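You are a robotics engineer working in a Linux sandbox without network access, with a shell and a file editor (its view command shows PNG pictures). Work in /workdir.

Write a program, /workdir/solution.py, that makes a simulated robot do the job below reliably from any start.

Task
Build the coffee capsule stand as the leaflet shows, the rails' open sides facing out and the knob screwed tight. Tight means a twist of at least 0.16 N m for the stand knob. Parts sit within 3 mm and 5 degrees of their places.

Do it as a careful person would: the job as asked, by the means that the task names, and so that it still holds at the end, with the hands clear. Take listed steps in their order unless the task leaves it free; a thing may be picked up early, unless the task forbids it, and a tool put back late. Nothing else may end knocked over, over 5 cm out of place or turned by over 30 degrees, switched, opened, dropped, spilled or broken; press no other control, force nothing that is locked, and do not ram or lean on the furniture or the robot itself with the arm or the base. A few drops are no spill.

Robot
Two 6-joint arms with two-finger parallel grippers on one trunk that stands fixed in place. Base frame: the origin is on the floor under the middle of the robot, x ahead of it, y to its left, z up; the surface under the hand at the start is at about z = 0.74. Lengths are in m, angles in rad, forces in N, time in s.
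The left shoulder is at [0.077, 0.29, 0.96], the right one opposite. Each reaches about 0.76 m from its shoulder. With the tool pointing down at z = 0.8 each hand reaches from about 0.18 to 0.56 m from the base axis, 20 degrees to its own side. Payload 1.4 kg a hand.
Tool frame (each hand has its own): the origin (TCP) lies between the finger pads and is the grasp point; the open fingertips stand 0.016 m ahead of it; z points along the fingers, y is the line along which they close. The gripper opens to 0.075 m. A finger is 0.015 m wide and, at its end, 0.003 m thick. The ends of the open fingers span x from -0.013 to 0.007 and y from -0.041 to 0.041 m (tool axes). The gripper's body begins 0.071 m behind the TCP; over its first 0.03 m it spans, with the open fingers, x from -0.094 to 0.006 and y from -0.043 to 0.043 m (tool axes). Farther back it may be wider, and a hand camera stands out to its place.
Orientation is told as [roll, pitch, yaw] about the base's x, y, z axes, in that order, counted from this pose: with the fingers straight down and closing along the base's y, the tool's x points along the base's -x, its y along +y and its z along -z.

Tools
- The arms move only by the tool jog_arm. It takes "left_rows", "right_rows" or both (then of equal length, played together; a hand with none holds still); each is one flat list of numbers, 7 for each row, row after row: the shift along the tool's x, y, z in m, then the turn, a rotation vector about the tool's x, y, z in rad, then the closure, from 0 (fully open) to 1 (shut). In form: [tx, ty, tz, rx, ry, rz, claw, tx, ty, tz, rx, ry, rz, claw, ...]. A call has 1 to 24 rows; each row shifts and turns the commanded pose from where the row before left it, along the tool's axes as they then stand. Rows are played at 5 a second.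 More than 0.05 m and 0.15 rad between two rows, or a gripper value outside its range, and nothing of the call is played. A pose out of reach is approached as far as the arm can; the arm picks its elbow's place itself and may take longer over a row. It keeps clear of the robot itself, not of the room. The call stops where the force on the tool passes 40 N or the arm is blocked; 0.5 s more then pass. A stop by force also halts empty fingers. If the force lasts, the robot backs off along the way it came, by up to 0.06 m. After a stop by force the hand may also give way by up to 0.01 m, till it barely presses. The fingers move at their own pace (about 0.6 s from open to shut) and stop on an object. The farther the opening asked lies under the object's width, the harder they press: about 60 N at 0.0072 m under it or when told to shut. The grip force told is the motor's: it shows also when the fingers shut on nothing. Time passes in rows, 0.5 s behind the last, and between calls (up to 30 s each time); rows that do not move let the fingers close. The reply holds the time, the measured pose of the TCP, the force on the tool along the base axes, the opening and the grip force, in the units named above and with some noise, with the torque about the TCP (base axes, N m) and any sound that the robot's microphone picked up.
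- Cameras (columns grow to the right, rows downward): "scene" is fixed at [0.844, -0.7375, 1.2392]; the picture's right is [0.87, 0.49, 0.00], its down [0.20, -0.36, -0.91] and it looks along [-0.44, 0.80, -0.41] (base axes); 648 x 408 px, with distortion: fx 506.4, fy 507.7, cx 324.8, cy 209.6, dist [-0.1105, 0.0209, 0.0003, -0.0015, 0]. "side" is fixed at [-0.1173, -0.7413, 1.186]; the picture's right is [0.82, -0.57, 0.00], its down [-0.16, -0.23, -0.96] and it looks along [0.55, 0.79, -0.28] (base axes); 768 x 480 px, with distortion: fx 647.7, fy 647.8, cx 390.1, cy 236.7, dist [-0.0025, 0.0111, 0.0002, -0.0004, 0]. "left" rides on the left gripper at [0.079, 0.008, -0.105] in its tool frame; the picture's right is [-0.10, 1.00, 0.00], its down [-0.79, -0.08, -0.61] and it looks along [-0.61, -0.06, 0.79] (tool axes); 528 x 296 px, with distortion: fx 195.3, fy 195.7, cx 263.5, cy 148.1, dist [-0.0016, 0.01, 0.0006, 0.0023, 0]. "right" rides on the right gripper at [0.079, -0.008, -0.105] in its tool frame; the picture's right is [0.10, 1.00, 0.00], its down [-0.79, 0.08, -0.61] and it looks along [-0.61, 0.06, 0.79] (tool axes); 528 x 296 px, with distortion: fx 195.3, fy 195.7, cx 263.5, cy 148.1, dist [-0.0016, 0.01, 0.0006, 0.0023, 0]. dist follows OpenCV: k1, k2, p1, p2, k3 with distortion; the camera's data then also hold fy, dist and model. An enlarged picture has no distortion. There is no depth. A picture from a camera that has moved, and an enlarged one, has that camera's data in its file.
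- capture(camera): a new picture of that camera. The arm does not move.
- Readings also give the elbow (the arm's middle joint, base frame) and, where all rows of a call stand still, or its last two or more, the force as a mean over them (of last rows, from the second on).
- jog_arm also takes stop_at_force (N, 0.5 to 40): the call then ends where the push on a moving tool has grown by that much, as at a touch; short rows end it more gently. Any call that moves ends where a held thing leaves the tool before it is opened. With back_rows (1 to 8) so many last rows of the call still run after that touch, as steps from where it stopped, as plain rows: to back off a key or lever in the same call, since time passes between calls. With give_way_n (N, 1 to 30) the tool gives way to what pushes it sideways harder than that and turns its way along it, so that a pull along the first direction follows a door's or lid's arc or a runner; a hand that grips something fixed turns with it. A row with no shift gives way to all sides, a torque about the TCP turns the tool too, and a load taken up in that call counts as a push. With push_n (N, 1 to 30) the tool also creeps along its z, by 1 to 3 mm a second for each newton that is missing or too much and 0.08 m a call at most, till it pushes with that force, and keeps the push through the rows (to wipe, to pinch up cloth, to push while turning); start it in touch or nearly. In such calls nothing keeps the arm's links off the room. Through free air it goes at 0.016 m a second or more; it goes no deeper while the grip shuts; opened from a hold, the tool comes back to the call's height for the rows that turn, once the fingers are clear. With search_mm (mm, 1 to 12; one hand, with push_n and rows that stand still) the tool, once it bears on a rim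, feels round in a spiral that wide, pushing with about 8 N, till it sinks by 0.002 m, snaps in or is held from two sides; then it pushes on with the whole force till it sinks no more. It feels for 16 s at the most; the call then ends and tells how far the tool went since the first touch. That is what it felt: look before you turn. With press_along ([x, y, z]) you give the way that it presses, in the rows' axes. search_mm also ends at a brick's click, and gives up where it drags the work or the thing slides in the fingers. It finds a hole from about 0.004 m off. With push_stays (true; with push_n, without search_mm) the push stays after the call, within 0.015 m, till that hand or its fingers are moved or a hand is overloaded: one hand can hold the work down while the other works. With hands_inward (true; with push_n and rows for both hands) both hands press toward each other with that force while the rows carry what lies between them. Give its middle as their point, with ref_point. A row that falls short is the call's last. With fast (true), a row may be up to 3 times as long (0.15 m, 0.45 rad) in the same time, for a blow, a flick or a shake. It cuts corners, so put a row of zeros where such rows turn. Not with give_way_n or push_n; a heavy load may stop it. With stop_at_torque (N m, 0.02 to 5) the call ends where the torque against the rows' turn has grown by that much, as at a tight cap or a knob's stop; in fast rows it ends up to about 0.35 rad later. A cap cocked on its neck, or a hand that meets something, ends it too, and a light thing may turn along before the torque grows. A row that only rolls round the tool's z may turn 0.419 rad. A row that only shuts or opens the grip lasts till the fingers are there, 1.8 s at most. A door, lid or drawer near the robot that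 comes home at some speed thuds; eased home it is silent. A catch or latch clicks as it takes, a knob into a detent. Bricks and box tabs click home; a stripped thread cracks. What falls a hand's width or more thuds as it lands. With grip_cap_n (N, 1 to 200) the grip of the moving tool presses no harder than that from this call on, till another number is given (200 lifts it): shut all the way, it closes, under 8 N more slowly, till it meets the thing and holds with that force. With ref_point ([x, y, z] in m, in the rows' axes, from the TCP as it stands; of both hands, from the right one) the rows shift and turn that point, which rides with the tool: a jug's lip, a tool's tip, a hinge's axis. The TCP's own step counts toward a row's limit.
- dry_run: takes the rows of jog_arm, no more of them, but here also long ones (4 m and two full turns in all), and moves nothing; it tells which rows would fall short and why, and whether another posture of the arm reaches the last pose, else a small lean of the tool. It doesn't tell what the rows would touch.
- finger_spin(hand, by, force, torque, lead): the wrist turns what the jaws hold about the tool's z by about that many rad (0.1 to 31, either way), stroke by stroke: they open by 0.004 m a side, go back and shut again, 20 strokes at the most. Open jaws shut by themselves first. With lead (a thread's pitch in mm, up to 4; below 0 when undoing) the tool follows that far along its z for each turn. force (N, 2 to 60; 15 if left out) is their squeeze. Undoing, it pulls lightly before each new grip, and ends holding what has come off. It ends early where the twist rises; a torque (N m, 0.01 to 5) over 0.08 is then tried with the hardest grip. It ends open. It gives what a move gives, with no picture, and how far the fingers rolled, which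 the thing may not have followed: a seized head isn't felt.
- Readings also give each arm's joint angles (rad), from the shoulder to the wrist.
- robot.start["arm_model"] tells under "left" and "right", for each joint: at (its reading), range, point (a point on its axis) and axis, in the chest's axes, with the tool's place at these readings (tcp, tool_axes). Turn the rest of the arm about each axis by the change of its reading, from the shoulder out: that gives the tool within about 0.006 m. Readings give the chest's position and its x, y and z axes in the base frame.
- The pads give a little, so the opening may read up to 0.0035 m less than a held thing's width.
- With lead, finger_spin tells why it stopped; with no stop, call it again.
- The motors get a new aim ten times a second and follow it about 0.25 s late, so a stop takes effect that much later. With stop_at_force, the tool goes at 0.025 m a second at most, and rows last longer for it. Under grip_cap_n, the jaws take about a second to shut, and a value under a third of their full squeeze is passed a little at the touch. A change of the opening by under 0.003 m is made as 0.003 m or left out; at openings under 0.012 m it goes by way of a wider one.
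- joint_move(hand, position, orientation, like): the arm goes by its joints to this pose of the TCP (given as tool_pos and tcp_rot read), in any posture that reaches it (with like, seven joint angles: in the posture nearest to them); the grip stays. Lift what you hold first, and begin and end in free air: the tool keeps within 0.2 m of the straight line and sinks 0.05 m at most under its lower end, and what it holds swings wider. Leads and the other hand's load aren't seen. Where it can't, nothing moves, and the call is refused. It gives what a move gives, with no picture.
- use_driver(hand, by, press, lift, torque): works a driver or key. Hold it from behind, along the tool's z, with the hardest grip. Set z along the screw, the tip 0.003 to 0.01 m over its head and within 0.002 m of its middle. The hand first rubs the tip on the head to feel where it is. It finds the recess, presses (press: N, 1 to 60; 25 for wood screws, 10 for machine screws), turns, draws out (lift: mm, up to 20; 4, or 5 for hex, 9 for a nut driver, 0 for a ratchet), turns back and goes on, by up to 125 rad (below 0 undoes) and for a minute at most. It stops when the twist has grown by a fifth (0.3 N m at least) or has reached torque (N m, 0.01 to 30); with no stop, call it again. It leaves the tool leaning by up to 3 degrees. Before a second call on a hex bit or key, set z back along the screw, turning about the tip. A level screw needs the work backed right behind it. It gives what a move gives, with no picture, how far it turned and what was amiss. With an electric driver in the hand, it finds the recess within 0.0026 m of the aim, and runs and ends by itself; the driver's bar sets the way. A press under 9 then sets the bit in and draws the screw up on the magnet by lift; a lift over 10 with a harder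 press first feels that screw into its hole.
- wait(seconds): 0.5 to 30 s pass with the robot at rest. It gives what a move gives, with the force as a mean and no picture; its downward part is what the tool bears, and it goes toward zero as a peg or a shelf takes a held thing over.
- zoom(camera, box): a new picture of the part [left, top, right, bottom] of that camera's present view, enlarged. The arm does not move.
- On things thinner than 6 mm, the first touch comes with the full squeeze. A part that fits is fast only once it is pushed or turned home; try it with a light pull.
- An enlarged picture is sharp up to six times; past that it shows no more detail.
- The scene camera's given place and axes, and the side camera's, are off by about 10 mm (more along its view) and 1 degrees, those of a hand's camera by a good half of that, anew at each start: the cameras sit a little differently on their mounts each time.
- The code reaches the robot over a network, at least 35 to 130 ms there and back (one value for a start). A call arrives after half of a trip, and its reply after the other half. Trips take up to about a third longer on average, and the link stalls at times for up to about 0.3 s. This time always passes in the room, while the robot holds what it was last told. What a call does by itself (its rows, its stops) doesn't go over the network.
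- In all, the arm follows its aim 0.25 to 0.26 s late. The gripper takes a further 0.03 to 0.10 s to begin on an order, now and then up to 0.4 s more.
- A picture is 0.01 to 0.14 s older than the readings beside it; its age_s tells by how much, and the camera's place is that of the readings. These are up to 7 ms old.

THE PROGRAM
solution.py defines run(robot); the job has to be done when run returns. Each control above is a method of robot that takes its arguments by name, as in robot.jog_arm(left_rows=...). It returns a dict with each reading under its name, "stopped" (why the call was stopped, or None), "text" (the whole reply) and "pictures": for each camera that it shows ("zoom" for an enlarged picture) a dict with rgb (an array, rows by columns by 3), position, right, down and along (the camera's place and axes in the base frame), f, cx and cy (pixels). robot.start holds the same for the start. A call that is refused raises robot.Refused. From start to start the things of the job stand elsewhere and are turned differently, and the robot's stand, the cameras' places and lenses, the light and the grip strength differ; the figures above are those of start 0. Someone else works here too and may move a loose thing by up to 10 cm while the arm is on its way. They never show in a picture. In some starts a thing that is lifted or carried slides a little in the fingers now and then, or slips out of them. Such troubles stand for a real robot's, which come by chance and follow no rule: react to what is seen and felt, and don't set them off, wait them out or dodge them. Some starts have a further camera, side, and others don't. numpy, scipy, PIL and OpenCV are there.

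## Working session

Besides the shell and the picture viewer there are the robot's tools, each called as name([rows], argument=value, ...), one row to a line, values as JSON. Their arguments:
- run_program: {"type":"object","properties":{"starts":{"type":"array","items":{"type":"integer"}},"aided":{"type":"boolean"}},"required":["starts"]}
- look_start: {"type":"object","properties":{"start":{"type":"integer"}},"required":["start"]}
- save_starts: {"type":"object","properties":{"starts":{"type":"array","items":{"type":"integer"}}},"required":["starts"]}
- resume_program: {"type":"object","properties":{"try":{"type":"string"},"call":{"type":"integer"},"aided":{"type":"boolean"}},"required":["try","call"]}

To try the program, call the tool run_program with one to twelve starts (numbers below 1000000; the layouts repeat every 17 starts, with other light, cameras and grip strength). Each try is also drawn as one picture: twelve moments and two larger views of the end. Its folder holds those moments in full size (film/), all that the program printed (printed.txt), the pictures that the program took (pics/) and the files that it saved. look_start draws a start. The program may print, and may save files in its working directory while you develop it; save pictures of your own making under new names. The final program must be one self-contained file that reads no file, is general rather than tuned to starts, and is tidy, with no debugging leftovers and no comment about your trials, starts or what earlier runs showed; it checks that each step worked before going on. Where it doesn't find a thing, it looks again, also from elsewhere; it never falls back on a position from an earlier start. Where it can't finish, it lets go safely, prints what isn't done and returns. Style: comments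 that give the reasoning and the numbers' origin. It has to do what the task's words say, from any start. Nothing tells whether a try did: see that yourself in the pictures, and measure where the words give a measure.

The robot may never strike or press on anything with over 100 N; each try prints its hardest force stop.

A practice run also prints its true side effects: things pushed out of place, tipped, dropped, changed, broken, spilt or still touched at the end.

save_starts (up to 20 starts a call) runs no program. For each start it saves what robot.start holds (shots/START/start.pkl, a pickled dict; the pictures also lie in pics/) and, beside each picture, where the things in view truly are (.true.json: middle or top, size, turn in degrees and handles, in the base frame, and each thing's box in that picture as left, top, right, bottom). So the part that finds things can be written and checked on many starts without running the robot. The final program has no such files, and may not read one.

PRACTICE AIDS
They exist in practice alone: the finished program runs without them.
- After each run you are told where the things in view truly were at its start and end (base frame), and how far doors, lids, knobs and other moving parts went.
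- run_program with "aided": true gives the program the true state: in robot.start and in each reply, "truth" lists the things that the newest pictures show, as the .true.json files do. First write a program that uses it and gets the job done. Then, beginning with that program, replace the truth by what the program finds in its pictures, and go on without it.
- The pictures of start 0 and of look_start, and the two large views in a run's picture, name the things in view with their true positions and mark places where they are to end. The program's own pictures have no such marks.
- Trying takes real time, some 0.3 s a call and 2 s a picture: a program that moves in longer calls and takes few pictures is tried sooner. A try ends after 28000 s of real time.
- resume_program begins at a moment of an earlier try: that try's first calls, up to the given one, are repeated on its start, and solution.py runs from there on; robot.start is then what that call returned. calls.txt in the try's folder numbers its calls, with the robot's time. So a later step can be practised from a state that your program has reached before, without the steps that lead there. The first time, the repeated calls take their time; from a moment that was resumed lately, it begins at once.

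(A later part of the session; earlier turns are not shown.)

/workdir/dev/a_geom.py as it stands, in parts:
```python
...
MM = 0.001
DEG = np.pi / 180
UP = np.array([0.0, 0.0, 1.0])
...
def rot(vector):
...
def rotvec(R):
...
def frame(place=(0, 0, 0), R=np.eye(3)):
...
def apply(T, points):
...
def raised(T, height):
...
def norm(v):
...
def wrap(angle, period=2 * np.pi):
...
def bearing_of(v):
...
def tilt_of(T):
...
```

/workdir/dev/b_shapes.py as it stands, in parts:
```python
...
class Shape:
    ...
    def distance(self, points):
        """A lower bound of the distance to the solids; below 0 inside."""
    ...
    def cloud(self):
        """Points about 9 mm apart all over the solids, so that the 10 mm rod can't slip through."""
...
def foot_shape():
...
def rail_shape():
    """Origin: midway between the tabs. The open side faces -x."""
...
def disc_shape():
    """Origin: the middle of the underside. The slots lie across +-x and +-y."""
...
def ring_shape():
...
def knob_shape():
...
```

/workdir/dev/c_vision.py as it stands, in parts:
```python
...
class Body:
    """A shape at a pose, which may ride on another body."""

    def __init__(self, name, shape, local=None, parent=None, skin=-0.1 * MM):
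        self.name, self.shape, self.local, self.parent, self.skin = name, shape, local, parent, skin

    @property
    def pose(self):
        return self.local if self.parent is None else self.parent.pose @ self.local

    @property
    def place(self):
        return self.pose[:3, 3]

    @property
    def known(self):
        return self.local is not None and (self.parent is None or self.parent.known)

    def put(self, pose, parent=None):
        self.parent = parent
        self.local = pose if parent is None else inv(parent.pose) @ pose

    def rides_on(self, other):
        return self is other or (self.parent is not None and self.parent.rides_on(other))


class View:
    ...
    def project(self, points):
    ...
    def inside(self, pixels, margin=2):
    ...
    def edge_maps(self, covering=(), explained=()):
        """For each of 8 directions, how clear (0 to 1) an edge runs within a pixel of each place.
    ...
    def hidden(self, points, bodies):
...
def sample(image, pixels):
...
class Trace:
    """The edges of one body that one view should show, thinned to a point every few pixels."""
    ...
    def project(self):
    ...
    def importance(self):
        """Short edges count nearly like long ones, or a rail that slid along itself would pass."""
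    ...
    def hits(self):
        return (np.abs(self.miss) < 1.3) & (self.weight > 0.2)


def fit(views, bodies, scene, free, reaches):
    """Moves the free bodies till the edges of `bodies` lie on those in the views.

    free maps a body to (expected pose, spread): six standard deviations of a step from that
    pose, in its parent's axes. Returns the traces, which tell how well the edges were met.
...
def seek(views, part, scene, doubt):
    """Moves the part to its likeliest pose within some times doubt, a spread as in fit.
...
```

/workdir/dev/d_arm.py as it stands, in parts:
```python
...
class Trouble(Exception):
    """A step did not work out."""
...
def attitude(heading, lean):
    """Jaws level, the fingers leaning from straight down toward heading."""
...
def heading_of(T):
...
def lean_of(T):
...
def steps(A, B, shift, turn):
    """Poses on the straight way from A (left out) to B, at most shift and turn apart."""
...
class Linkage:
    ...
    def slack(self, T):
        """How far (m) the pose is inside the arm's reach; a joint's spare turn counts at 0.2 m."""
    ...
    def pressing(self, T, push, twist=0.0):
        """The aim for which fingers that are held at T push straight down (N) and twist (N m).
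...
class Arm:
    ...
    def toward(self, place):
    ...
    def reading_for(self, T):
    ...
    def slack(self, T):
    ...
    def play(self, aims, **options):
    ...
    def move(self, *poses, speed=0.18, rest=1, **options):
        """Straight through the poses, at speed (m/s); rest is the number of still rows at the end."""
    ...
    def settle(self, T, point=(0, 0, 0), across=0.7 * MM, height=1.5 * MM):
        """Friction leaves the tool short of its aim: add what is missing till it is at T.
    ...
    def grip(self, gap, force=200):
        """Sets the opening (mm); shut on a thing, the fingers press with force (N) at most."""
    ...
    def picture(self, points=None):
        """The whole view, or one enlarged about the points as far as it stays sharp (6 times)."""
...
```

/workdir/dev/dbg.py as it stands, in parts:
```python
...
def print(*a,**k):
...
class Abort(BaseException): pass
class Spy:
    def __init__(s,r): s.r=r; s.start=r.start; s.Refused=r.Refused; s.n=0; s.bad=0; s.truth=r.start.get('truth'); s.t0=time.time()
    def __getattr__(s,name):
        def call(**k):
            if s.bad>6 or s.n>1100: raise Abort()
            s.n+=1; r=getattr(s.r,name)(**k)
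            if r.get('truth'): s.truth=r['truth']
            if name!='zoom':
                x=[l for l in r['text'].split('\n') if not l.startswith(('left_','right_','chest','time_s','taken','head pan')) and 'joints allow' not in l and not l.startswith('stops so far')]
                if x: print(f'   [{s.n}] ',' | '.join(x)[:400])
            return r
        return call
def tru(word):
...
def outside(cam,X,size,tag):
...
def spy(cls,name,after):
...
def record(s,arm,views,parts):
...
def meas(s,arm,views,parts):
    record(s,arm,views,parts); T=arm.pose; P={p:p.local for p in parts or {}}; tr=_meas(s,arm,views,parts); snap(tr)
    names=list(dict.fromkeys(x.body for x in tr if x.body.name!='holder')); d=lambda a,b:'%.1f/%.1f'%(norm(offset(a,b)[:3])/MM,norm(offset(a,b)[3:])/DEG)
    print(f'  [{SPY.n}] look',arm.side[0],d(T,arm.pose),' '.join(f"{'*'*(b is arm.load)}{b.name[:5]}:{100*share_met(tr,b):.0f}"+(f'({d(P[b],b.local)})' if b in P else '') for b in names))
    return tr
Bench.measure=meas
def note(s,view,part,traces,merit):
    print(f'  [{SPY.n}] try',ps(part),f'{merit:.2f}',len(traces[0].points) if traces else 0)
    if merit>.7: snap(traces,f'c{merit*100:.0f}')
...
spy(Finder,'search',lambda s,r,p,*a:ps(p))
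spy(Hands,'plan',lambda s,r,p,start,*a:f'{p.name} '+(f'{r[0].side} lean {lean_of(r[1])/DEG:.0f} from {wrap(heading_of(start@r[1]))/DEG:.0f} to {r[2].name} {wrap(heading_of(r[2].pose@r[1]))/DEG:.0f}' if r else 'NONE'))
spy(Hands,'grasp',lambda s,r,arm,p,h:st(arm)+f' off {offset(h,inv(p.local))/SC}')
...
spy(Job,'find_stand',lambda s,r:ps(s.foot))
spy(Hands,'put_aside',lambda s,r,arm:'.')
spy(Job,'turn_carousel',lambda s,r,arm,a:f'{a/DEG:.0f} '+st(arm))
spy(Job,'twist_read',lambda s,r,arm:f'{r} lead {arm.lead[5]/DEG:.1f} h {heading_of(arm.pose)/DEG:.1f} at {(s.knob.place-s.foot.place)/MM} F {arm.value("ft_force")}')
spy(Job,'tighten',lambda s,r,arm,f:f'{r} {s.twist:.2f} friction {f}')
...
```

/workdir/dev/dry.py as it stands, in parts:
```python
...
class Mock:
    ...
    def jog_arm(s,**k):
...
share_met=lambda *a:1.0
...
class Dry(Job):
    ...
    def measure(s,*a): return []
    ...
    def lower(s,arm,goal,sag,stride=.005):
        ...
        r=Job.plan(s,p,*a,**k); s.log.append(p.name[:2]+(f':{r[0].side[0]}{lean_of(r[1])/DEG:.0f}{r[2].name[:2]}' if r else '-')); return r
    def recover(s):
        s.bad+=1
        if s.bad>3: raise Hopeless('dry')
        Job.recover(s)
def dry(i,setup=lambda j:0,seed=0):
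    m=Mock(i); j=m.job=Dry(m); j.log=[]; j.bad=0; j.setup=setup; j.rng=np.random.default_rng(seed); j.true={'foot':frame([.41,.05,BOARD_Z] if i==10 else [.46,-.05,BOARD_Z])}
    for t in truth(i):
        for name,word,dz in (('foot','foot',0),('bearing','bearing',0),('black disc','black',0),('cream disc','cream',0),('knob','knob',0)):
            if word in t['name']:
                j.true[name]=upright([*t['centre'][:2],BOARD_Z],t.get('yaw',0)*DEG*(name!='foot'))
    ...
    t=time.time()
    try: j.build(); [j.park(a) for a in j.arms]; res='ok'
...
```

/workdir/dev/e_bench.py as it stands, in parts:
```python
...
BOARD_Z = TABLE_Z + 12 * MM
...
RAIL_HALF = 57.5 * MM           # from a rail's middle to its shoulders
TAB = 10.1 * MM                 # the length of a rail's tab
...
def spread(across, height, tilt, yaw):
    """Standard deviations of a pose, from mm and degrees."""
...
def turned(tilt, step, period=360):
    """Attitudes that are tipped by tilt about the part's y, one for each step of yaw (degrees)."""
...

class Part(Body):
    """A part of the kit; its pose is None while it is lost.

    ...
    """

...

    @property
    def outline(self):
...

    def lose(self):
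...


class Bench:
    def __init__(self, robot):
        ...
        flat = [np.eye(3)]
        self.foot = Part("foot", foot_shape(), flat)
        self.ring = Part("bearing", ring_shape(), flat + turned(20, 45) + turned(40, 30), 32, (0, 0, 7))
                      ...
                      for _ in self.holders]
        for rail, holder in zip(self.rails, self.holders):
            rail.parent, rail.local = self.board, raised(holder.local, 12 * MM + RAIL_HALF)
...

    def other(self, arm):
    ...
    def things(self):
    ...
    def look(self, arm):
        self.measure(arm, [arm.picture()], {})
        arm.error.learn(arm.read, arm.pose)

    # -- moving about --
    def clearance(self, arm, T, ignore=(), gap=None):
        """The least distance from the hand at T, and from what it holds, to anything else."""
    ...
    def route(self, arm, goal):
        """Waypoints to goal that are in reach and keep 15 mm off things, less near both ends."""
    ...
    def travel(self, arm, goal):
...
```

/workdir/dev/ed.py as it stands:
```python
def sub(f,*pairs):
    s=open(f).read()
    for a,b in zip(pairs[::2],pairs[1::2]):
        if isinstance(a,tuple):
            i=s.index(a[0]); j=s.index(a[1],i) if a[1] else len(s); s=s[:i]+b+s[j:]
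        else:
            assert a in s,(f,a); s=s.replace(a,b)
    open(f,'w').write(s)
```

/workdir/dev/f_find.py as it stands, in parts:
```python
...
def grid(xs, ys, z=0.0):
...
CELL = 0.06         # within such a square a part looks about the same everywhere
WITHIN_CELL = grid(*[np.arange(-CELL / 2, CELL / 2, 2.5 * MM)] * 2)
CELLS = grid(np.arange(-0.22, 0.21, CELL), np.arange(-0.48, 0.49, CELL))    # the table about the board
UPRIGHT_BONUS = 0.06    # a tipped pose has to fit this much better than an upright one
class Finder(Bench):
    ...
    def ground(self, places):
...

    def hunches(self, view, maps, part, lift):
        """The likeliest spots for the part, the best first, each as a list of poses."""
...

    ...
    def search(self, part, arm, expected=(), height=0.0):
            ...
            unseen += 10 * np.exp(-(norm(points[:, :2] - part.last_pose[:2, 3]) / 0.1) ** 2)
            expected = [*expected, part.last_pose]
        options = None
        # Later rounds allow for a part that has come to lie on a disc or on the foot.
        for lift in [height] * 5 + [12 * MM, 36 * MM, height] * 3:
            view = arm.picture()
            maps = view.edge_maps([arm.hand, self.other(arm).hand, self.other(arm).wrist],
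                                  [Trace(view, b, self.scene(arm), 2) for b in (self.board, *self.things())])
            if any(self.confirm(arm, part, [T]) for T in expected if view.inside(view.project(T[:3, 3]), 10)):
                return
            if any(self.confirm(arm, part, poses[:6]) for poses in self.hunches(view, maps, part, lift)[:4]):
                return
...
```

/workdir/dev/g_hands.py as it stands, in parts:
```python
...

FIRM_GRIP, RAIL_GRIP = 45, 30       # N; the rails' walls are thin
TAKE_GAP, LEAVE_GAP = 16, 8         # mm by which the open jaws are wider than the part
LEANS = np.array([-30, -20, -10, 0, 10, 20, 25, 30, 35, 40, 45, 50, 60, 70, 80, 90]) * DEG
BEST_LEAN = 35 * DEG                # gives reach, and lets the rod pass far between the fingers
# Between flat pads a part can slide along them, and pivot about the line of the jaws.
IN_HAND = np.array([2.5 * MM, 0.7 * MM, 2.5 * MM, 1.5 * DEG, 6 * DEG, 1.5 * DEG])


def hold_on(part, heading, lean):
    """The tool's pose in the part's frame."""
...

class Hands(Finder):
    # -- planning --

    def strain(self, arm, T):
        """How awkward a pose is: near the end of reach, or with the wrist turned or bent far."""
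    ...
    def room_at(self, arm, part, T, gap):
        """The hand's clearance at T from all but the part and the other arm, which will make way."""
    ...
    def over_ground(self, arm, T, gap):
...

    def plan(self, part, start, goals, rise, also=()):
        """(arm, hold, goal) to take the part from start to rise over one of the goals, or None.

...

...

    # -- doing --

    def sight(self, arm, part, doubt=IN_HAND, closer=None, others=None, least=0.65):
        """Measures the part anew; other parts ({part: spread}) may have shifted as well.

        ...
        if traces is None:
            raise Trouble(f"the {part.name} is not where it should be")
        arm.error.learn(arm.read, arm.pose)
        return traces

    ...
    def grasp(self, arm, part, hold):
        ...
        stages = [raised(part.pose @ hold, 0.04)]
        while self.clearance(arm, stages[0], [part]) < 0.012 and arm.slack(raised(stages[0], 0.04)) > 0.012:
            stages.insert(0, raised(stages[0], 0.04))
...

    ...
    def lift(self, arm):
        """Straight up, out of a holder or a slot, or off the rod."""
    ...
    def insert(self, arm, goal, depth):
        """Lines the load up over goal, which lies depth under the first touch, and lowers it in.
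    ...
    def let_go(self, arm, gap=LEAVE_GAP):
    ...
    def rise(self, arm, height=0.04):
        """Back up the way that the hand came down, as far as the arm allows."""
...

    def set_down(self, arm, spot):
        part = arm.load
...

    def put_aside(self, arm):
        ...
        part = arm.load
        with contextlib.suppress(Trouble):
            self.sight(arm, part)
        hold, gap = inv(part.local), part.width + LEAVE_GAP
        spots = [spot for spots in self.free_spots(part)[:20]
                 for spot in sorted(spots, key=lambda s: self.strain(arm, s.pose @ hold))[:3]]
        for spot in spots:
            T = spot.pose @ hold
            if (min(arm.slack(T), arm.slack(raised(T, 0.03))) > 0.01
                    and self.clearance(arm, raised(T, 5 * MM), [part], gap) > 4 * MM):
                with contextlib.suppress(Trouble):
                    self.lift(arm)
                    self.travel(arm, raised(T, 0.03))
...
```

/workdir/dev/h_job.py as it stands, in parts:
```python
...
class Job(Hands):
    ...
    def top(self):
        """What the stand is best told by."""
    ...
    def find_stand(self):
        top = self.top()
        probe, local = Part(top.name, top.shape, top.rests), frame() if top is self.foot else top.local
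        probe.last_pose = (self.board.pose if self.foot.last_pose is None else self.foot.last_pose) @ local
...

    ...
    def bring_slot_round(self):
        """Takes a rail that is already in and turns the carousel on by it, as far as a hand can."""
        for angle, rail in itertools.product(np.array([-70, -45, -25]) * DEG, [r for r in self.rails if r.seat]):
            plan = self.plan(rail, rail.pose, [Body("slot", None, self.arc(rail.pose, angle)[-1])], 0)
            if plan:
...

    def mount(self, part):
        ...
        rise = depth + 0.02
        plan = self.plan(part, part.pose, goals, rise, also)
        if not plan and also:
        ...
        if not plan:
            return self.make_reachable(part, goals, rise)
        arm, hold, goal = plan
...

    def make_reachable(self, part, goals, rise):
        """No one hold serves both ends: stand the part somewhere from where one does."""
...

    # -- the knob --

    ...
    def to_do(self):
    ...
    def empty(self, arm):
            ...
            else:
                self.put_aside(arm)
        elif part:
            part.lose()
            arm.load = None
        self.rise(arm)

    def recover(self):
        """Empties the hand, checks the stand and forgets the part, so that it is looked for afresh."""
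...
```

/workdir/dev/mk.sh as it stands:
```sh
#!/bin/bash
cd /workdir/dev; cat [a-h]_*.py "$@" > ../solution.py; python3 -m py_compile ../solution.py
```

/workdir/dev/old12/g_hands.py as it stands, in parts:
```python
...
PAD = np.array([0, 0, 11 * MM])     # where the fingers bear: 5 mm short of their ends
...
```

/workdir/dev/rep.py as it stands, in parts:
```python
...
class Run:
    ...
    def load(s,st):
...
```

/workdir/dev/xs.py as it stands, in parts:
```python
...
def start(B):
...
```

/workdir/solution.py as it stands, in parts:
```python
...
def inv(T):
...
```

```bash
cd /workdir/dev; mkdir -p old13; cp [a-h]_*.py dbg.py old13/; cat > /tmp/e.py <<'E'
from ed import sub
sub('e_bench.py',
('class Part(Body):','    @property\n    def outline'),
'''# Colours as ranges of warmth (red over blue) and of brightness: logarithms, the mat's taken as 0.
ORANGE, BRASS = ((0.7, -9), (9, 9)), ((0.4, -9), (9, 9))
DARK, LIGHT, STEEL = ((-9, -9), (0.4, -0.15)), ((-9, -0.15), (0.4, 9)), ((-9, -9), (0.4, 9))


class Part(Body):
    """A part of the kit; its pose is None while it is lost.

    rests are the attitudes that it can lie in. The fingers take it at grip (mm, in its own
    frame), where it is width mm wide.
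    """

    def __init__(self, name, shape, colour, rests, width=None, grip=(0, 0, 0)):
        super().__init__(name, shape)
        self.colour, self.rests, self.width, self.grip = colour, rests, width, np.array(grip) * MM
        self.bottom = shape.cloud[:, 2].min() * UP
        self.last_pose = self.seat = None

    def resting(self, place, R):
        """The pose in attitude R that is over place, with the lowest point at its height."""
        return frame(place - (self.shape.cloud @ R[2]).min() * UP, R)

''',
('        self.foot = Part(','        for rail, holder'),
'''        self.foot = Part("foot", foot_shape(), STEEL, flat)
        self.ring = Part("bearing", ring_shape(), BRASS,
                         flat + turned(20, 45) + turned(40, 30) + turned(90, 20, 180), 32, (0, 0, 7))
        self.knob = Part("knob", knob_shape(), DARK, flat + turned(90, 20) + turned(180, 360), 28, (0, 0, 12))
        self.black, self.cream = [Part(name, disc_shape(), colour, turned(0, 7.5, 90), 30, (0, 0, 21))
                                  for name, colour in (("black disc", DARK), ("cream disc", LIGHT))]
        self.rails = [Part("rail", rail_shape(), ORANGE, turned(0, 15) + turned(90, 5, 180) + turned(-90, 5, 180),
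                           52, (-2, 0, 36)) for _ in self.holders]
''',
'''        self.measure(arm, [arm.picture()], {})
        arm.error.learn(arm.read, arm.pose)
''','''        self.learn(arm, self.measure(arm, [arm.picture()], {}))

    def learn(self, arm, traces):
        """Only a sighting of fixed things tells anything about the arm."""
        if sum(t.hits().sum() for t in traces if t.body in (self.board, self.foot, *self.holders)) > 20:
            arm.error.learn(arm.read, arm.pose)
''')
sub('f_find.py',
'np.arange(-0.22, 0.21, CELL)','np.arange(-0.22, 0.15, CELL)',
('    def hunches','    def note'),
'''    def tinted(self, arm, view, part, points):
        """Which of the points show the part's colour."""
        logs = np.log((sample(view.rgb, view.project(points)) + 8.0) / (arm.mat_colour + 8))
        colours, (low, high) = np.c_[logs[:, 0] - logs[:, 2], logs[:, 1]], part.colour
        return ((colours > low) & (colours < high)).all(1) & view.inside(view.project(points))

    def plausible(self, arm, view, part, pose):
        """What shows of a part at that pose has its colour, and no like part is known to be there."""
        points = apply(pose, part.shape.cloud[::3])
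        points += 0.15 * (points.mean(0) - points)
        points = points[~view.hidden(points, [b for b in self.scene(arm) if b is not part])]
        twins = [p for p in self.things() if p is not part and p.name == part.name]
        return (self.tinted(arm, view, part, points).sum() > 0.5 * len(points)
                and all(norm(p.place - pose[:3, 3]) > 0.02 for p in twins))

    def hunches(self, arm, view, part, lift):
        """The likeliest spots for the part, the best first, each as a list of poses."""
        maps = view.edge_maps([arm.hand, self.other(arm).hand, self.other(arm).wrist],
                              [Trace(view, b, self.scene(arm), 2) for b in (self.board, *self.things())])
        scored = []
        for middle in self.board.place + CELLS + lift * UP:
            if self.tinted(arm, view, part, middle + WITHIN_CELL).sum() < 10:
                continue
            shifts = np.zeros((len(WITHIN_CELL), 4, 4))
            shifts[:, :3, 3] = WITHIN_CELL + np.outer(self.ground(middle + WITHIN_CELL) - BOARD_Z, UP)
            for R in part.rests:
                ghost = Body(part.name, part.shape, part.resting(middle, R))
                poses = ghost.pose + shifts
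                support = Trace(view, ghost, [ghost], 3).support(maps, poses) + UPRIGHT_BONUS * (R[2, 2] > 0.99)
                scored.append((support.max(), poses[support.argmax()]))
        spots = []
        for support, pose in sorted(scored, key=lambda s: -s[0])[:200]:
            if support > 0.25 and self.plausible(arm, view, part, pose):
                same = [s for s in spots if norm(s[0][:2, 3] - pose[:2, 3]) < 0.025]
                same[0].append(pose) if same else spots.append([pose])
        return spots

    def confirm(self, arm, part, poses):
        """Tries the poses on an enlarged picture and keeps the best, if its edges are well met."""
        view, best, most = arm.picture(apply(poses[0], part.shape.cloud)), None, 0.8
        scene = [part, *self.scene(arm)]
        for pose in poses:
            part.put(pose)
            level_rest = tilt_of(pose) < 5 * DEG
            doubt = spread(4, 2, 1.5 if level_rest else 8, 8)
            for _ in range(2):
                seek([view], part, scene, doubt)
                traces = fit([view], [part], scene, {part: (pose, doubt)}, (5, 3, 2, 2))
            merit = share_met(traces) + UPRIGHT_BONUS * level_rest
            self.note(view, part, traces, merit)
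            if (merit > most and len(traces[0].points) > 0.55 * len(Trace(view, part, [part]).points)
                    and traces[0].variety() > 0.08 and self.plausible(arm, view, part, part.pose)):
                best, most = part.pose, merit
        part.local = best
        if part.known:
            # Distance is what a picture tells worst: what nearly touches the ground lies on it.
            sight_line, hover = part.place - arm.camera.place, (part.outline[:, 2] - self.ground(part.outline)).min()
            if abs(hover) < 5 * MM:
                part.put(frame(-hover * sight_line / sight_line[2]) @ best)
        return part.known

''',
('            expected = [*expected, part.last_pose]\n','        options = None'),'',
('            maps = view.edge_maps([arm.hand, self.other(arm).hand, self.other(arm).wrist],\n                                  [','            if any(self.confirm(arm, part, [T])'),'',
'self.hunches(view, maps, part, lift)','self.hunches(arm, view, part, lift)')
sub('c_vision.py','''        return (np.abs(self.miss) < 1.3) & (self.weight > 0.2)
''','''        return (np.abs(self.miss) < 1.3) & (self.weight > 0.2)

    def variety(self):
        """0 if the edges met are all parallel, as they are on any stripes; at most 0.5."""
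        weights = self.importance() * self.hits()
        return np.linalg.eigvalsh((self.across.T * weights) @ self.across)[0] / weights.sum()
''')
sub('g_hands.py',
('FIRM_GRIP, RAIL_GRIP','# Between flat pads'),
'''FIRM_GRIP, RAIL_GRIP = 45, 30       # N; the rails' walls are thin
SWIVEL_GRIP = 8                     # N; lets a rail pivot between the pads, but not slide
TAKE_GAP, LEAVE_GAP = 16, 8         # mm by which the open jaws are wider than the part
BEST_LEAN = 35 * DEG                # gives reach, and lets the rod pass far between the fingers
WORKING_LEANS = np.array([10, 20, 25, 30, 35, 40, 45, 50]) * DEG    # the camera sees the part's foot
GROUND_LEANS = np.array([-30, -20, 0, 20, 35, 44]) * DEG    # neither gripper nor camera meets the mat
END_FOR_END = frame(R=np.diag([1.0, -1.0, -1.0]))           # leaves a rail as it is
''',
('class Hands(Finder):','    # -- planning'),
'''def swung(T, angle):
    """T leaning farther by angle, about the line through the pads."""
    return T @ frame(PAD, rot([0, -angle, 0])) @ frame(-PAD)


class Hands(Finder):
''',
('    def plan(self','    # -- doing'),
'''    def picks(self, part, holds):
        """(cost, arm, hold) for those of the (cost, hold) that can be had, the cheapest first."""
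        picks, gap = [], part.width + TAKE_GAP
        for arm, (cost, hold) in itertools.product(self.arms, holds):
            T = part.pose @ hold
            cost += self.strain(arm, raised(T, 0.04)) if T[2, 2] < -0.5 else np.inf
            if cost < np.inf:
                # The grip may go up to 3 mm higher, to keep twice the arm's jitter off the board.
                lack = max(0, 2 * MM - self.over_ground(arm, T, gap))
                T = raised(T, lack)
                room = self.room_at(arm, part, T, gap) if lack < 3 * MM and arm.slack(T) > 0.008 else 0
                if room > 2 * MM:
                    picks.append((cost + 3 * MM / room, arm, inv(part.pose) @ T))
        return sorted(picks, key=lambda pick: pick[0])

    def plan(self, part, goals, rise, also=()):
        """(arm, hold, goal) to take the part to rise over one of the goals, or None.

        also lists further poses of the part that the same hold has to reach.
        """
        headings = np.arange(0, 360, 180 if part in self.rails else 15) * DEG
        holds = [(0, hold_on(part, heading, lean)) for heading in headings for lean in WORKING_LEANS]
        best, least, gap = None, np.inf, part.width + LEAVE_GAP
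        for cost, arm, hold in self.picks(part, holds):
            cost += sum(self.strain(arm, T @ hold) for T in also)
            for goal in goals if cost < least else ():
                total, end = cost + self.strain(arm, raised(goal.pose, rise) @ hold), raised(goal.pose @ hold, 4 * MM)
                if total < least and min(self.room_at(arm, part, end, gap), self.over_ground(arm, end, gap)) > 3 * MM:
                    best, least = (arm, hold, goal), total
        return best

    def makeshift_holds(self, part):
        """(cost, hold) from all sides: the cheaper, the nearer to upright the part can be set down."""
        leans = np.arange(-175, 180, 10) * DEG
        if part not in self.rails:
            return [(3 * np.min(wrap(lean - GROUND_LEANS) ** 2), hold_on(part, heading, lean))
                    for heading in np.arange(0, 360, 15) * DEG for lean in leans]
        # A rail can be swivelled if its open side is toward the camera, which must clear the mat.
        holds = []
        for end, slide, heading, lean in itertools.product((frame(), END_FOR_END), (12, 0, -14), (0, np.pi), leans):
            swivels = heading == 0 and -90 * DEG < lean < (80 + 0.6 * slide) * DEG
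            holds.append((5 * (not swivels) - slide / 50, end @ raised(hold_on(part, heading, lean), slide * MM)))
        return holds

    def landing(self, arm, leans, swings=(0,)):
        """A pose at which the load rests on a free patch of the mat, near the front if possible.

        The hand has the first of the leans that serves, and room to swing by each of swings.
        """
        part, spots = arm.load, grid(np.arange(-0.15, 0.07, 0.03), np.arange(-0.12, 0.29, 0.03))
        obstacles = np.vstack([apply(b.pose, b.shape.cloud) for b in self.things() if b is not part])
        room = norm((self.board.place + spots)[:, None, :2] - obstacles[:, :2]).min(1)
        costs = 2 * norm(spots - [-0.11, 0, 0]) + 0.08 / room
        for lean in leans:
            options = []
            for k, turn in itertools.product(np.flatnonzero(room > 0.035), np.arange(-90, 91, 30) * DEG):
                place = self.board.place + spots[k]
                pose = part.resting(place, attitude(arm.toward(place) + turn, lean) @ part.local[:3, :3])
                options.append((costs[k] + self.strain(arm, pose @ inv(part.local)), pose))
            for cost, pose in sorted(options, key=lambda option: option[0]):
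                hands = [swung(pose @ inv(part.local), swing) for swing in swings]
                if (cost < np.inf and (self.ground(apply(pose, 1.2 * part.shape.cloud)) == BOARD_Z).all()
                        and all(min(arm.slack(T), arm.slack(raised(T, 0.03))) > 0.012 for T in hands)
                        and self.room_at(arm, None, pose @ inv(part.local), None) > 0.012
                        and all(self.room_at(arm, part, T, part.width + LEAVE_GAP) > 0.012 for T in hands)):
                    return pose
        raise Trouble(f"there is no room to put the {part.name} down")

''',
'''            raise Trouble(f"the {part.name} is not where it should be")
        arm.error.learn(arm.read, arm.pose)
''','''            raise Trouble(f"the {part.name} is not where it should be")
        self.learn(arm, traces)
''',
'while self.clearance(arm, stages[0], [part]) < 0.012 and','while self.room_at(arm, part, stages[0], None) < 0.012 and',
('    def set_down',''),
'''    def swivel(self, arm):
        """Gives a rail that was picked up lying the usual hold.

        Its tab is pressed on the mat, which keeps it upright while the hand swings round it.
        """
        rail = arm.load
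        lean = lean_of(inv(rail.local))
        stand = self.landing(arm, [lean], np.linspace(0, BEST_LEAN - lean, 5))
        self.travel(arm, raised(stand, 0.02) @ inv(rail.local))
        for _ in range(8):
            self.sight(arm, rail, 1.5 * IN_HAND)
            swing = np.clip(BEST_LEAN - lean_of(inv(rail.local)), -30 * DEG, 30 * DEG)
            if abs(swing) < 6 * DEG:
                return
            arm.settle(raised(stand, 6 * MM) @ inv(rail.local), across=3 * MM, height=2 * MM)
            self.lower(arm, raised(stand, -0.012), arm.lead)
            pose, T = rail.pose, arm.pose
            arm.grip(0, SWIVEL_GRIP)
            arm.move(*[arm.linkage.pressing(swung(T, angle), 4.5) for angle in np.linspace(0, swing, 8)], rest=2)
            rail.put(pose, arm.hand)
            arm.grip(0, RAIL_GRIP)
            arm.move(raised(arm.pose, 0.012))
        raise Trouble("the rail does not pivot in the fingers")

    def into_holder(self, arm):
        rail = arm.load
        others = [p for p in self.parts if p.known and p is not rail]
        slots = [Body("slot", None, frame((12 * MM + RAIL_HALF) * UP), holder) for holder in self.holders
                 if all(norm((p.outline - holder.place)[:, :2]).min() > 0.035 for p in others)]
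        for slot in sorted(slots, key=lambda s: self.strain(arm, s.pose @ inv(rail.local))):
            T = slot.pose @ inv(rail.local)
            if (min(arm.slack(T), arm.slack(raised(T, 0.03))) > 0.01
                    and self.room_at(arm, rail, T, rail.width + TAKE_GAP) > 4 * MM):
                self.travel(arm, raised(T, 0.03))
                return self.insert(arm, slot, TAB)
        raise Trouble("no free holder can be reached")

    def put_aside(self, arm):
        """Sets the load down as nearly upright as the hold allows, where it is easy to take again."""
        part = arm.load
        self.lift(arm)
        with contextlib.suppress(Trouble):
            self.sight(arm, part)
        if part in self.rails and apply(inv(part.local), PAD)[2] < 0:
            part.local = part.local @ END_FOR_END
        lean = lean_of(inv(part.local))
        if part in self.rails and part.local[1, 1] > 0 and abs(lean) < 92 * DEG:
            if not 15 * DEG < lean < 50 * DEG:
                self.swivel(arm)
            self.into_holder(arm)
        else:
            if part in self.rails:
                lean = wrap(lean - np.pi / 2, np.pi)    # flat on the mat
            rest = self.landing(arm, sorted([np.clip(lean, *GROUND_LEANS[[0, -1]]), *GROUND_LEANS],
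                                            key=lambda other: abs(wrap(other - lean))))
            self.travel(arm, raised(rest, 0.025) @ inv(part.local))
            self.look(arm)
            self.lower(arm, raised(rest, -2 * MM), arm.lead)
        self.let_go(arm)
        self.rise(arm)
''')
sub('h_job.py',
'Part(top.name, top.shape, top.rests)','Part(top.name, top.shape, top.colour, top.rests)',
'self.plan(rail, rail.pose, [','self.plan(rail, [',
'self.plan(part, part.pose, goals','self.plan(part, goals',
'return self.make_reachable(part, goals, rise)','return self.make_reachable(part)',
('    def make_reachable','    # -- the knob'),
'''    def make_reachable(self, part):
        """No one hold serves both ends, so either the part or its seat has to be moved first."""
        in_holder = any(norm((part.place - holder.place)[:2]) < 5 * MM for holder in self.holders)
        if part in self.rails and in_holder and tilt_of(part.pose) < 10 * DEG:
            return self.bring_slot_round()
        picks = self.picks(part, self.makeshift_holds(part))
        if not picks:
            raise Trouble(f"the {part.name} can't be taken where it lies")
        _, arm, hold = picks[0]
        self.grasp(arm, part, hold)
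        self.put_aside(arm)
        if tilt_of(part.pose) > 5 * DEG:
            part.lose()

''',
'''            else:
                self.put_aside(arm)
        elif part:
            part.lose()
            arm.load = None
        self.rise(arm)
''','''            else:
                with contextlib.suppress(Trouble):
                    self.put_aside(arm)
        if arm.holding:
            self.lower(arm, raised(part.pose, -0.25), arm.lead, 0.01)
            self.let_go(arm)
        if part:
            part.lose()
            arm.load = None
        self.rise(arm)
''')
E
PYTHONPATH=. python3 /tmp/e.py; python3 - <<'E'
from ed import sub
sub('dry.py',"    def recover(s):","""    def learn(s,*a): pass
    def grasp(s,arm,p,hold):
        Job.grasp(s,arm,p,hold)
        if s.log[-1][-1]=='-': s.log.append(f'G{arm.side[0]}{lean_of(arm.pose)/DEG:.0f}')
    def swivel(s,arm):
        s.log.append(f'sw{lean_of(inv(arm.load.local))/DEG:.0f}'); Job.swivel(s,arm)
    def put_aside(s,arm):
        p=arm.load; Job.put_aside(s,arm); t=tilt_of(p.pose)/DEG; s.log.append(f'put{t:.0f}')
        if p.name!='rail':
            z=p.pose[:3,2]; p.put(p.resting(np.r_[p.place[:2],BOARD_Z],rot([0,0,bearing_of(z)])@rot([0,(0 if t<50 else 90 if t<118 else 180)*DEG,0])))
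    def advance(s):
        s.before(s); Job.advance(s)
    def recover(s):""",
"def dry(i,setup=lambda j:0,seed=0):\n    m=Mock(i); j=m.job=Dry(m);","def dry(i,setup=lambda j:0,seed=0,before=lambda j:0):\n    m=Mock(i); j=m.job=Dry(m); j.before=before;")
E
cat > drydrop.py <<'E'
"""random landings, one part at a time"""
from dry import *
import copy
def land(j,p,rng):
    for _ in range(1000):
        a=rng.random()**1.5; c=(1-a)*p.place+a*j.foot.place+rng.normal(0,.04,3); c[2]=BOARD_Z
        t={'rail':rng.choice([90,-90]),'knob':rng.choice([0,90,90,180])}.get(p.name,0)
        T=p.resting(c,rot([0,0,rng.uniform(0,6.3)])@rot([0,t*DEG,0])); X=apply(T,p.shape.cloud)
        if (j.ground(X)==BOARD_Z).mean()>.7 and all(b.shape.distance(apply(inv(b.pose),X)).min()>0 for b in j.things() if b is not p): return T,t
def before(j):
    p=j.to_do()[0]
    if p.name[:2] not in sys.argv[1] or getattr(j,'inner',0): return
    for k in range(int(sys.argv[2])):
        c=copy.deepcopy(j,{id(x):x for x in [j.left.robot.start,j.left.lens,j.right.lens,*[b.shape for b in j.things()]]}); c.inner=1; c.log=[]; q=c.to_do()[0]; T,t=land(c,q,j.rng); q.put(T); res='LOOP'; t0=time.time()
        try:
            for _ in range(6):
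                c.advance()
                if q.seat: res='ok'; break
        except Trouble as e: res='FAIL '+str(e)+' '+'<'.join(f.name for f in traceback.extract_tb(e.__traceback__)[:3:-1])
        print(I,j.parts.index(p),p.name,t,(T[:2,3]-j.board.place[:2])/MM,'%.0f'%(bearing_of(T[:3,2])/DEG),res,'%.0fs'%(time.time()-t0),*[x for x in c.log if x[-1]!='-'],flush=True)
for I in map(int,sys.argv[3:]): dry(I,seed=I,before=before)
E
export OMP_NUM_THREADS=1 OPENBLAS_NUM_THREADS=1; python3 dry.py 5 16; (python3 drydrop.py ra 2 0 2 > /tmp/a.txt 2>&1 & python3 drydrop.py ra 2 11 10 > /tmp/b.txt 2>&1; wait); cat /tmp/a.txt /tmp/b.txt | cut -c1-170
```

```text
5 ok 247 10s slack 21  be- Gl-15 put25 be:r35se bl:l35se ra:r35sl ra:r40sl ra:r35sl ra:r40sl cr:l40se kn:r40se
16 ok 229 10s slack 4 move<rise<start_thread<start_thread be:r35se bl:r40se ra:r40slx4 cr:r40se kn:r40se
0 3 rail -90 [ -67. -107.] -5 FAIL there is no room to put the rail down landing<swivel<swivel<put_aside<put_aside<make_reachable 1s Gr5 sw-85
0 3 rail -90 [  18. -103.] -21 ok 8s Gr5 put90 Gr35 sw-55 put0 ra:r35sl
0 4 rail 90 [ 60. -79.] 16 FAIL the rail can't be taken where it lies make_reachable 0s
0 4 rail -90 [ 107. -159.] 150 FAIL there is no room to put the rail down landing<swivel<swivel<put_aside<put_aside<make_reachable 1s Gr5 sw-85
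0 5 rail 90 [ -64. -109.] 176 ok 1s Gr-5 sw85 put0 ra:r40sl
0 5 rail 90 [ -56. -109.] 138 ok 2s Gr-5 sw85 put0 ra:r40sl
0 6 rail -90 [  84. -198.] 117 FAIL there is no room to put the rail down landing<swivel<swivel<put_aside<put_aside<make_reachable 0s Gr5 sw-85
0 6 rail 90 [ -37. -168.] 84 ok 6s Gr-5 sw85 put0 ra:r40sl
0 ok 230 28s slack 3 move<rise<start_thread<start_thread be:r35se bl:l40se ra:r35sl ra:r40sl ra:r35sl ra:r40sl cr:l40se kn:l35se
2 3 rail -90 [ 73. -84.] -107 FAIL the rail can't be taken where it lies make_reachable 0s
2 3 rail 90 [  -5. -109.] -153 FAIL the rail can't be taken where it lies make_reachable 0s
2 4 rail 90 [ -33. -212.] 97 LOOP 4s Gr-15 put90 Gl45 put89 Gl34 put90 Gl35 put90 Gl35 put90 Gl35 put90
2 4 rail -90 [ 75. -92.] 66 FAIL the rail can't be taken where it lies make_reachable 0s
2 5 rail 90 [ -40. -133.] 104 FAIL no free holder can be reached into_holder<put_aside<put_aside<make_reachable 6s Gr5 put90 Gl-5 sw85
2 5 rail 90 [-155. -247.] 93 ok 1s Gr-5 sw85 put0 ra:r40sl
2 6 rail 90 [ 82. -81.] 24 FAIL the rail can't be taken where it lies make_reachable 0s
2 6 rail -90 [  71. -311.] -137 FAIL there is no room to put the rail down landing<swivel<swivel<put_aside<put_aside<make_reachable 0s Gr5 sw-85
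2 ok 231 20s slack -3 move<leave_knob<start_thread<start_thread be:l35se bl:r45se ra:r40slx4 cr:l45se kn:r45se
<string>:1336: RuntimeWarning: divide by zero encountered in divide
11 3 rail 90 [-64. -89.] 139 ok 2s Gr-5 sw85 put0 ra:l40sl
11 3 rail 90 [-38. -85.] 172 ok 2s Gl15 put90 Gl-5 sw85 put0 ra:l40sl
11 4 rail 90 [  84. -190.] 66 FAIL the rail can't be taken where it lies make_reachable 0s
11 4 rail 90 [ 10. -97.] 18 ok 8s Gr15 put90 Gl-5 sw85 put0 ra:l40sl
11 5 rail 90 [  59. -108.] 160 FAIL the rail can't be taken where it lies make_reachable 0s
11 5 rail -90 [-65. -70.] 144 ok 2s Gr-5 put65 Gl50 sw-15 put0 ra:r50sl
11 6 rail 90 [ 109. -158.] 35 FAIL the rail can't be taken where it lies make_reachable 0s
11 6 rail -90 [  82. -258.] -60 FAIL the rail can't be taken where it lies make_reachable 0s
11 ok 229 25s slack 8  be:l35se bl:l35se ra:l40sl ra:r50slx3 cr:l40se kn:l40se
10 3 rail 90 [-56. -75.] -59 FAIL the rail can't be taken where it lies make_reachable 0s
10 3 rail 90 [-69. -95.] -176 FAIL no free holder can be reached into_holder<put_aside<put_aside<make_reachable 1s Gl-5 sw85
10 4 rail -90 [ 19. -98.] 22 FAIL there is no room to put the rail down landing<swivel<swivel<put_aside<put_aside<make_reachable 0s Gr5 sw-85
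10 4 rail 90 [-77. -95.] -5 ok 2s Gr-5 put90 Gr-5 sw85 put0 ra:r40sl
10 5 rail -90 [ -29. -260.] 77 ok 11s Gr-5 put85 Gl40 sw-45 put0 ra:r40sl
10 5 rail 90 [-84. -73.] -53 LOOP 14s Gl15 put90 Gl25 put90 Gl25 put90 Gl25 put90 Gl25 put90 Gl25 put90
10 6 rail 90 [ -22. -165.] 82 ok 3s Gr-5 sw85 put0 ra:r35sl
10 6 rail 90 [114. -73.] -106 ok 14s Gr15 put90 Gl-5 sw85 put0 ra:r40sl
10 ok 232 55s slack -6 move<leave_knob<start_thread<start_thread be:r35se bl:l35se ra:r25sl ra:r40sl ra:r25sl ra:r35sl cr:l35se kn:r45se
```

```bash
cd /workdir/dev; python3 - <<'E'
from ed import sub
sub('g_hands.py','heading == 0 and -90 * DEG < lean','heading == 0 and -70 * DEG < lean','0.08 / room','0.08 / (room + 0.001)')
sub('f_find.py','for lift in [height] * 5 + [12 * MM, 36 * MM, height] * 3:','for lift in ([height] * 5 + [12 * MM, 36 * MM, height] * 3)[:self.ROUNDS]:','    def note(','    ROUNDS = 99\n    def note(')
sub('dbg.py',"lambda s,r,p,start,*a:f'{p.name} '","lambda s,r,p,*a:f'{p.name} '","heading_of(start@r[1])","heading_of(p.pose@r[1])","s.bad>6 or s.n>1100","s.bad>LIMIT[0] or s.n>LIMIT[1]","class Spy:","LIMIT=[6,1300]\nclass Spy:",
"spy(Hands,'put_aside',lambda s,r,arm:'.')","spy(Hands,'put_aside',lambda s,r,arm:'.')\nspy(Hands,'swivel',lambda s,r,arm:f'lean {lean_of(inv(arm.load.local))/DEG:.0f} pad {apply(inv(arm.load.local),PAD)/MM}')\nspy(Hands,'landing',lambda s,r,arm,*a:f'{(r[:3,3]-s.board.place)/MM} tilt {tilt_of(r)/DEG:.0f} in hand {lean_of(inv(arm.load.local))/DEG:.0f}')",
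"    return tr\nBench.measure","    if arm.load and 'swivel' in [f.name for f in traceback.extract_stack()]: print(f'[{SPY.n}] in hand lean {lean_of(inv(arm.load.local))/DEG:.0f} pad {apply(inv(arm.load.local),PAD)/MM} met {share_met(tr,arm.load):.2f}')\n    return tr\nBench.measure")
E
cat > drop.py <<'E'

# ---- practice with parts let fall on purpose ----
LIMIT[:]=40,1500; Finder.ROUNDS=3
DONE=set(); SKIP=set(); TRIES={}
def truth_log(tag):
    with open('truth.pkl','ab') as f: pickle.dump((SPY.n,tag,SPY.truth),f)
_carry=Hands.carry
def carry(s,arm,goal):
    p=arm.load; rng=np.random.default_rng(int(abs(SPY.start['left_tool_pos'][0])*1e4)+s.parts.index(p))
    k0=int(abs(SPY.start['left_tool_pos'][1])*1e4)%3
    if p in DONE or (p in s.rails and s.rails.index(p)<k0): return _carry(s,arm,goal)
    DONE.add(p)
    if rng.random()<.25:
        aims=[arm.reading_for(T) for T in steps(arm.pose,raised(arm.pose,.025),.01,1)]; aims+=aims[-1:]*2; k=3; how='lift'
    else:
        s.lift(arm); aims=[]; last=arm.pose
        for T in s.route(arm,goal@inv(p.local)): aims+=[arm.reading_for(X) for X in steps(last,T,.036,.135)]; last=T
        k=min(len(aims),int(rng.choice([2,2,3,3,4,6]))); aims=(aims+aims[-1:]*2)[:k+2]; how=f'travel {k}'
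    rows=[]
    for i,(A,B) in enumerate(itertools.pairwise([arm.aim,*aims])):
        d=inv(A)@B; rows+=[*d[:3,3],*rotvec(d[:3,:3]),1 if i<k else 1-(p.width+10)/75]
    arm.reply=SPY.jog_arm(**{arm.side+'_rows':[float(v) for v in rows]}); arm.aim=arm.read if arm.reply['stopped'] else aims[-1]; arm.gap=p.width+10
    arm.play([arm.aim]*5); outside('scene',p.place*[1,1,0]+[0,0,.8],.45,'drop')
    print(f'[{SPY.n}] DROP',how,p.name,(p.place-s.board.place)/MM,'->',[x for x in tru(p.name.split()[0]) if p.name!='rail' or x[2]>5]); truth_log(p.name)
    raise Trouble('dropped')
Hands.carry=carry
_todo=Job.to_do
Job.to_do=lambda s:[p for p in _todo(s) if p not in SKIP]
_search=Finder.search
def search(s,p,*a,**k):
    try: _search(s,p,*a,**k)
    except Hopeless:
        if p not in s.parts: raise
        print(f'[{SPY.n}] NOT FOUND',p.name); SKIP.add(p); s.parts.remove(p); GONE.append(p); raise Next()
Finder.search=search; GONE=[]
class Next(Exception): pass
def bodies_of(s): return [s.board,s.foot,s.ring,s.black,*s.rails,s.cream,s.knob,s.left.hand,s.right.hand,s.left.camera,s.right.camera]
_hun=Finder.hunches
def hun(s,arm,view,part,lift):
    record(s,arm,[view],{part:None}); truth_log('hunch'); return _hun(s,arm,view,part,lift)
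Finder.hunches=hun
_adv=Job.advance
def adv(s):
    p=s.to_do()[0]; TRIES[p]=TRIES.get(p,0)+1
    try: _adv(s)
    except Next: pass
    except Trouble as e:
        if "can't be taken" not in str(e): raise
        SKIP.add(p)
    if TRIES[p]>4 and not p.seat: SKIP.add(p); print('SKIP',p.name)
Job.advance=adv
E
./mk.sh dbg.py drop.py
```

```text
(no output)
```

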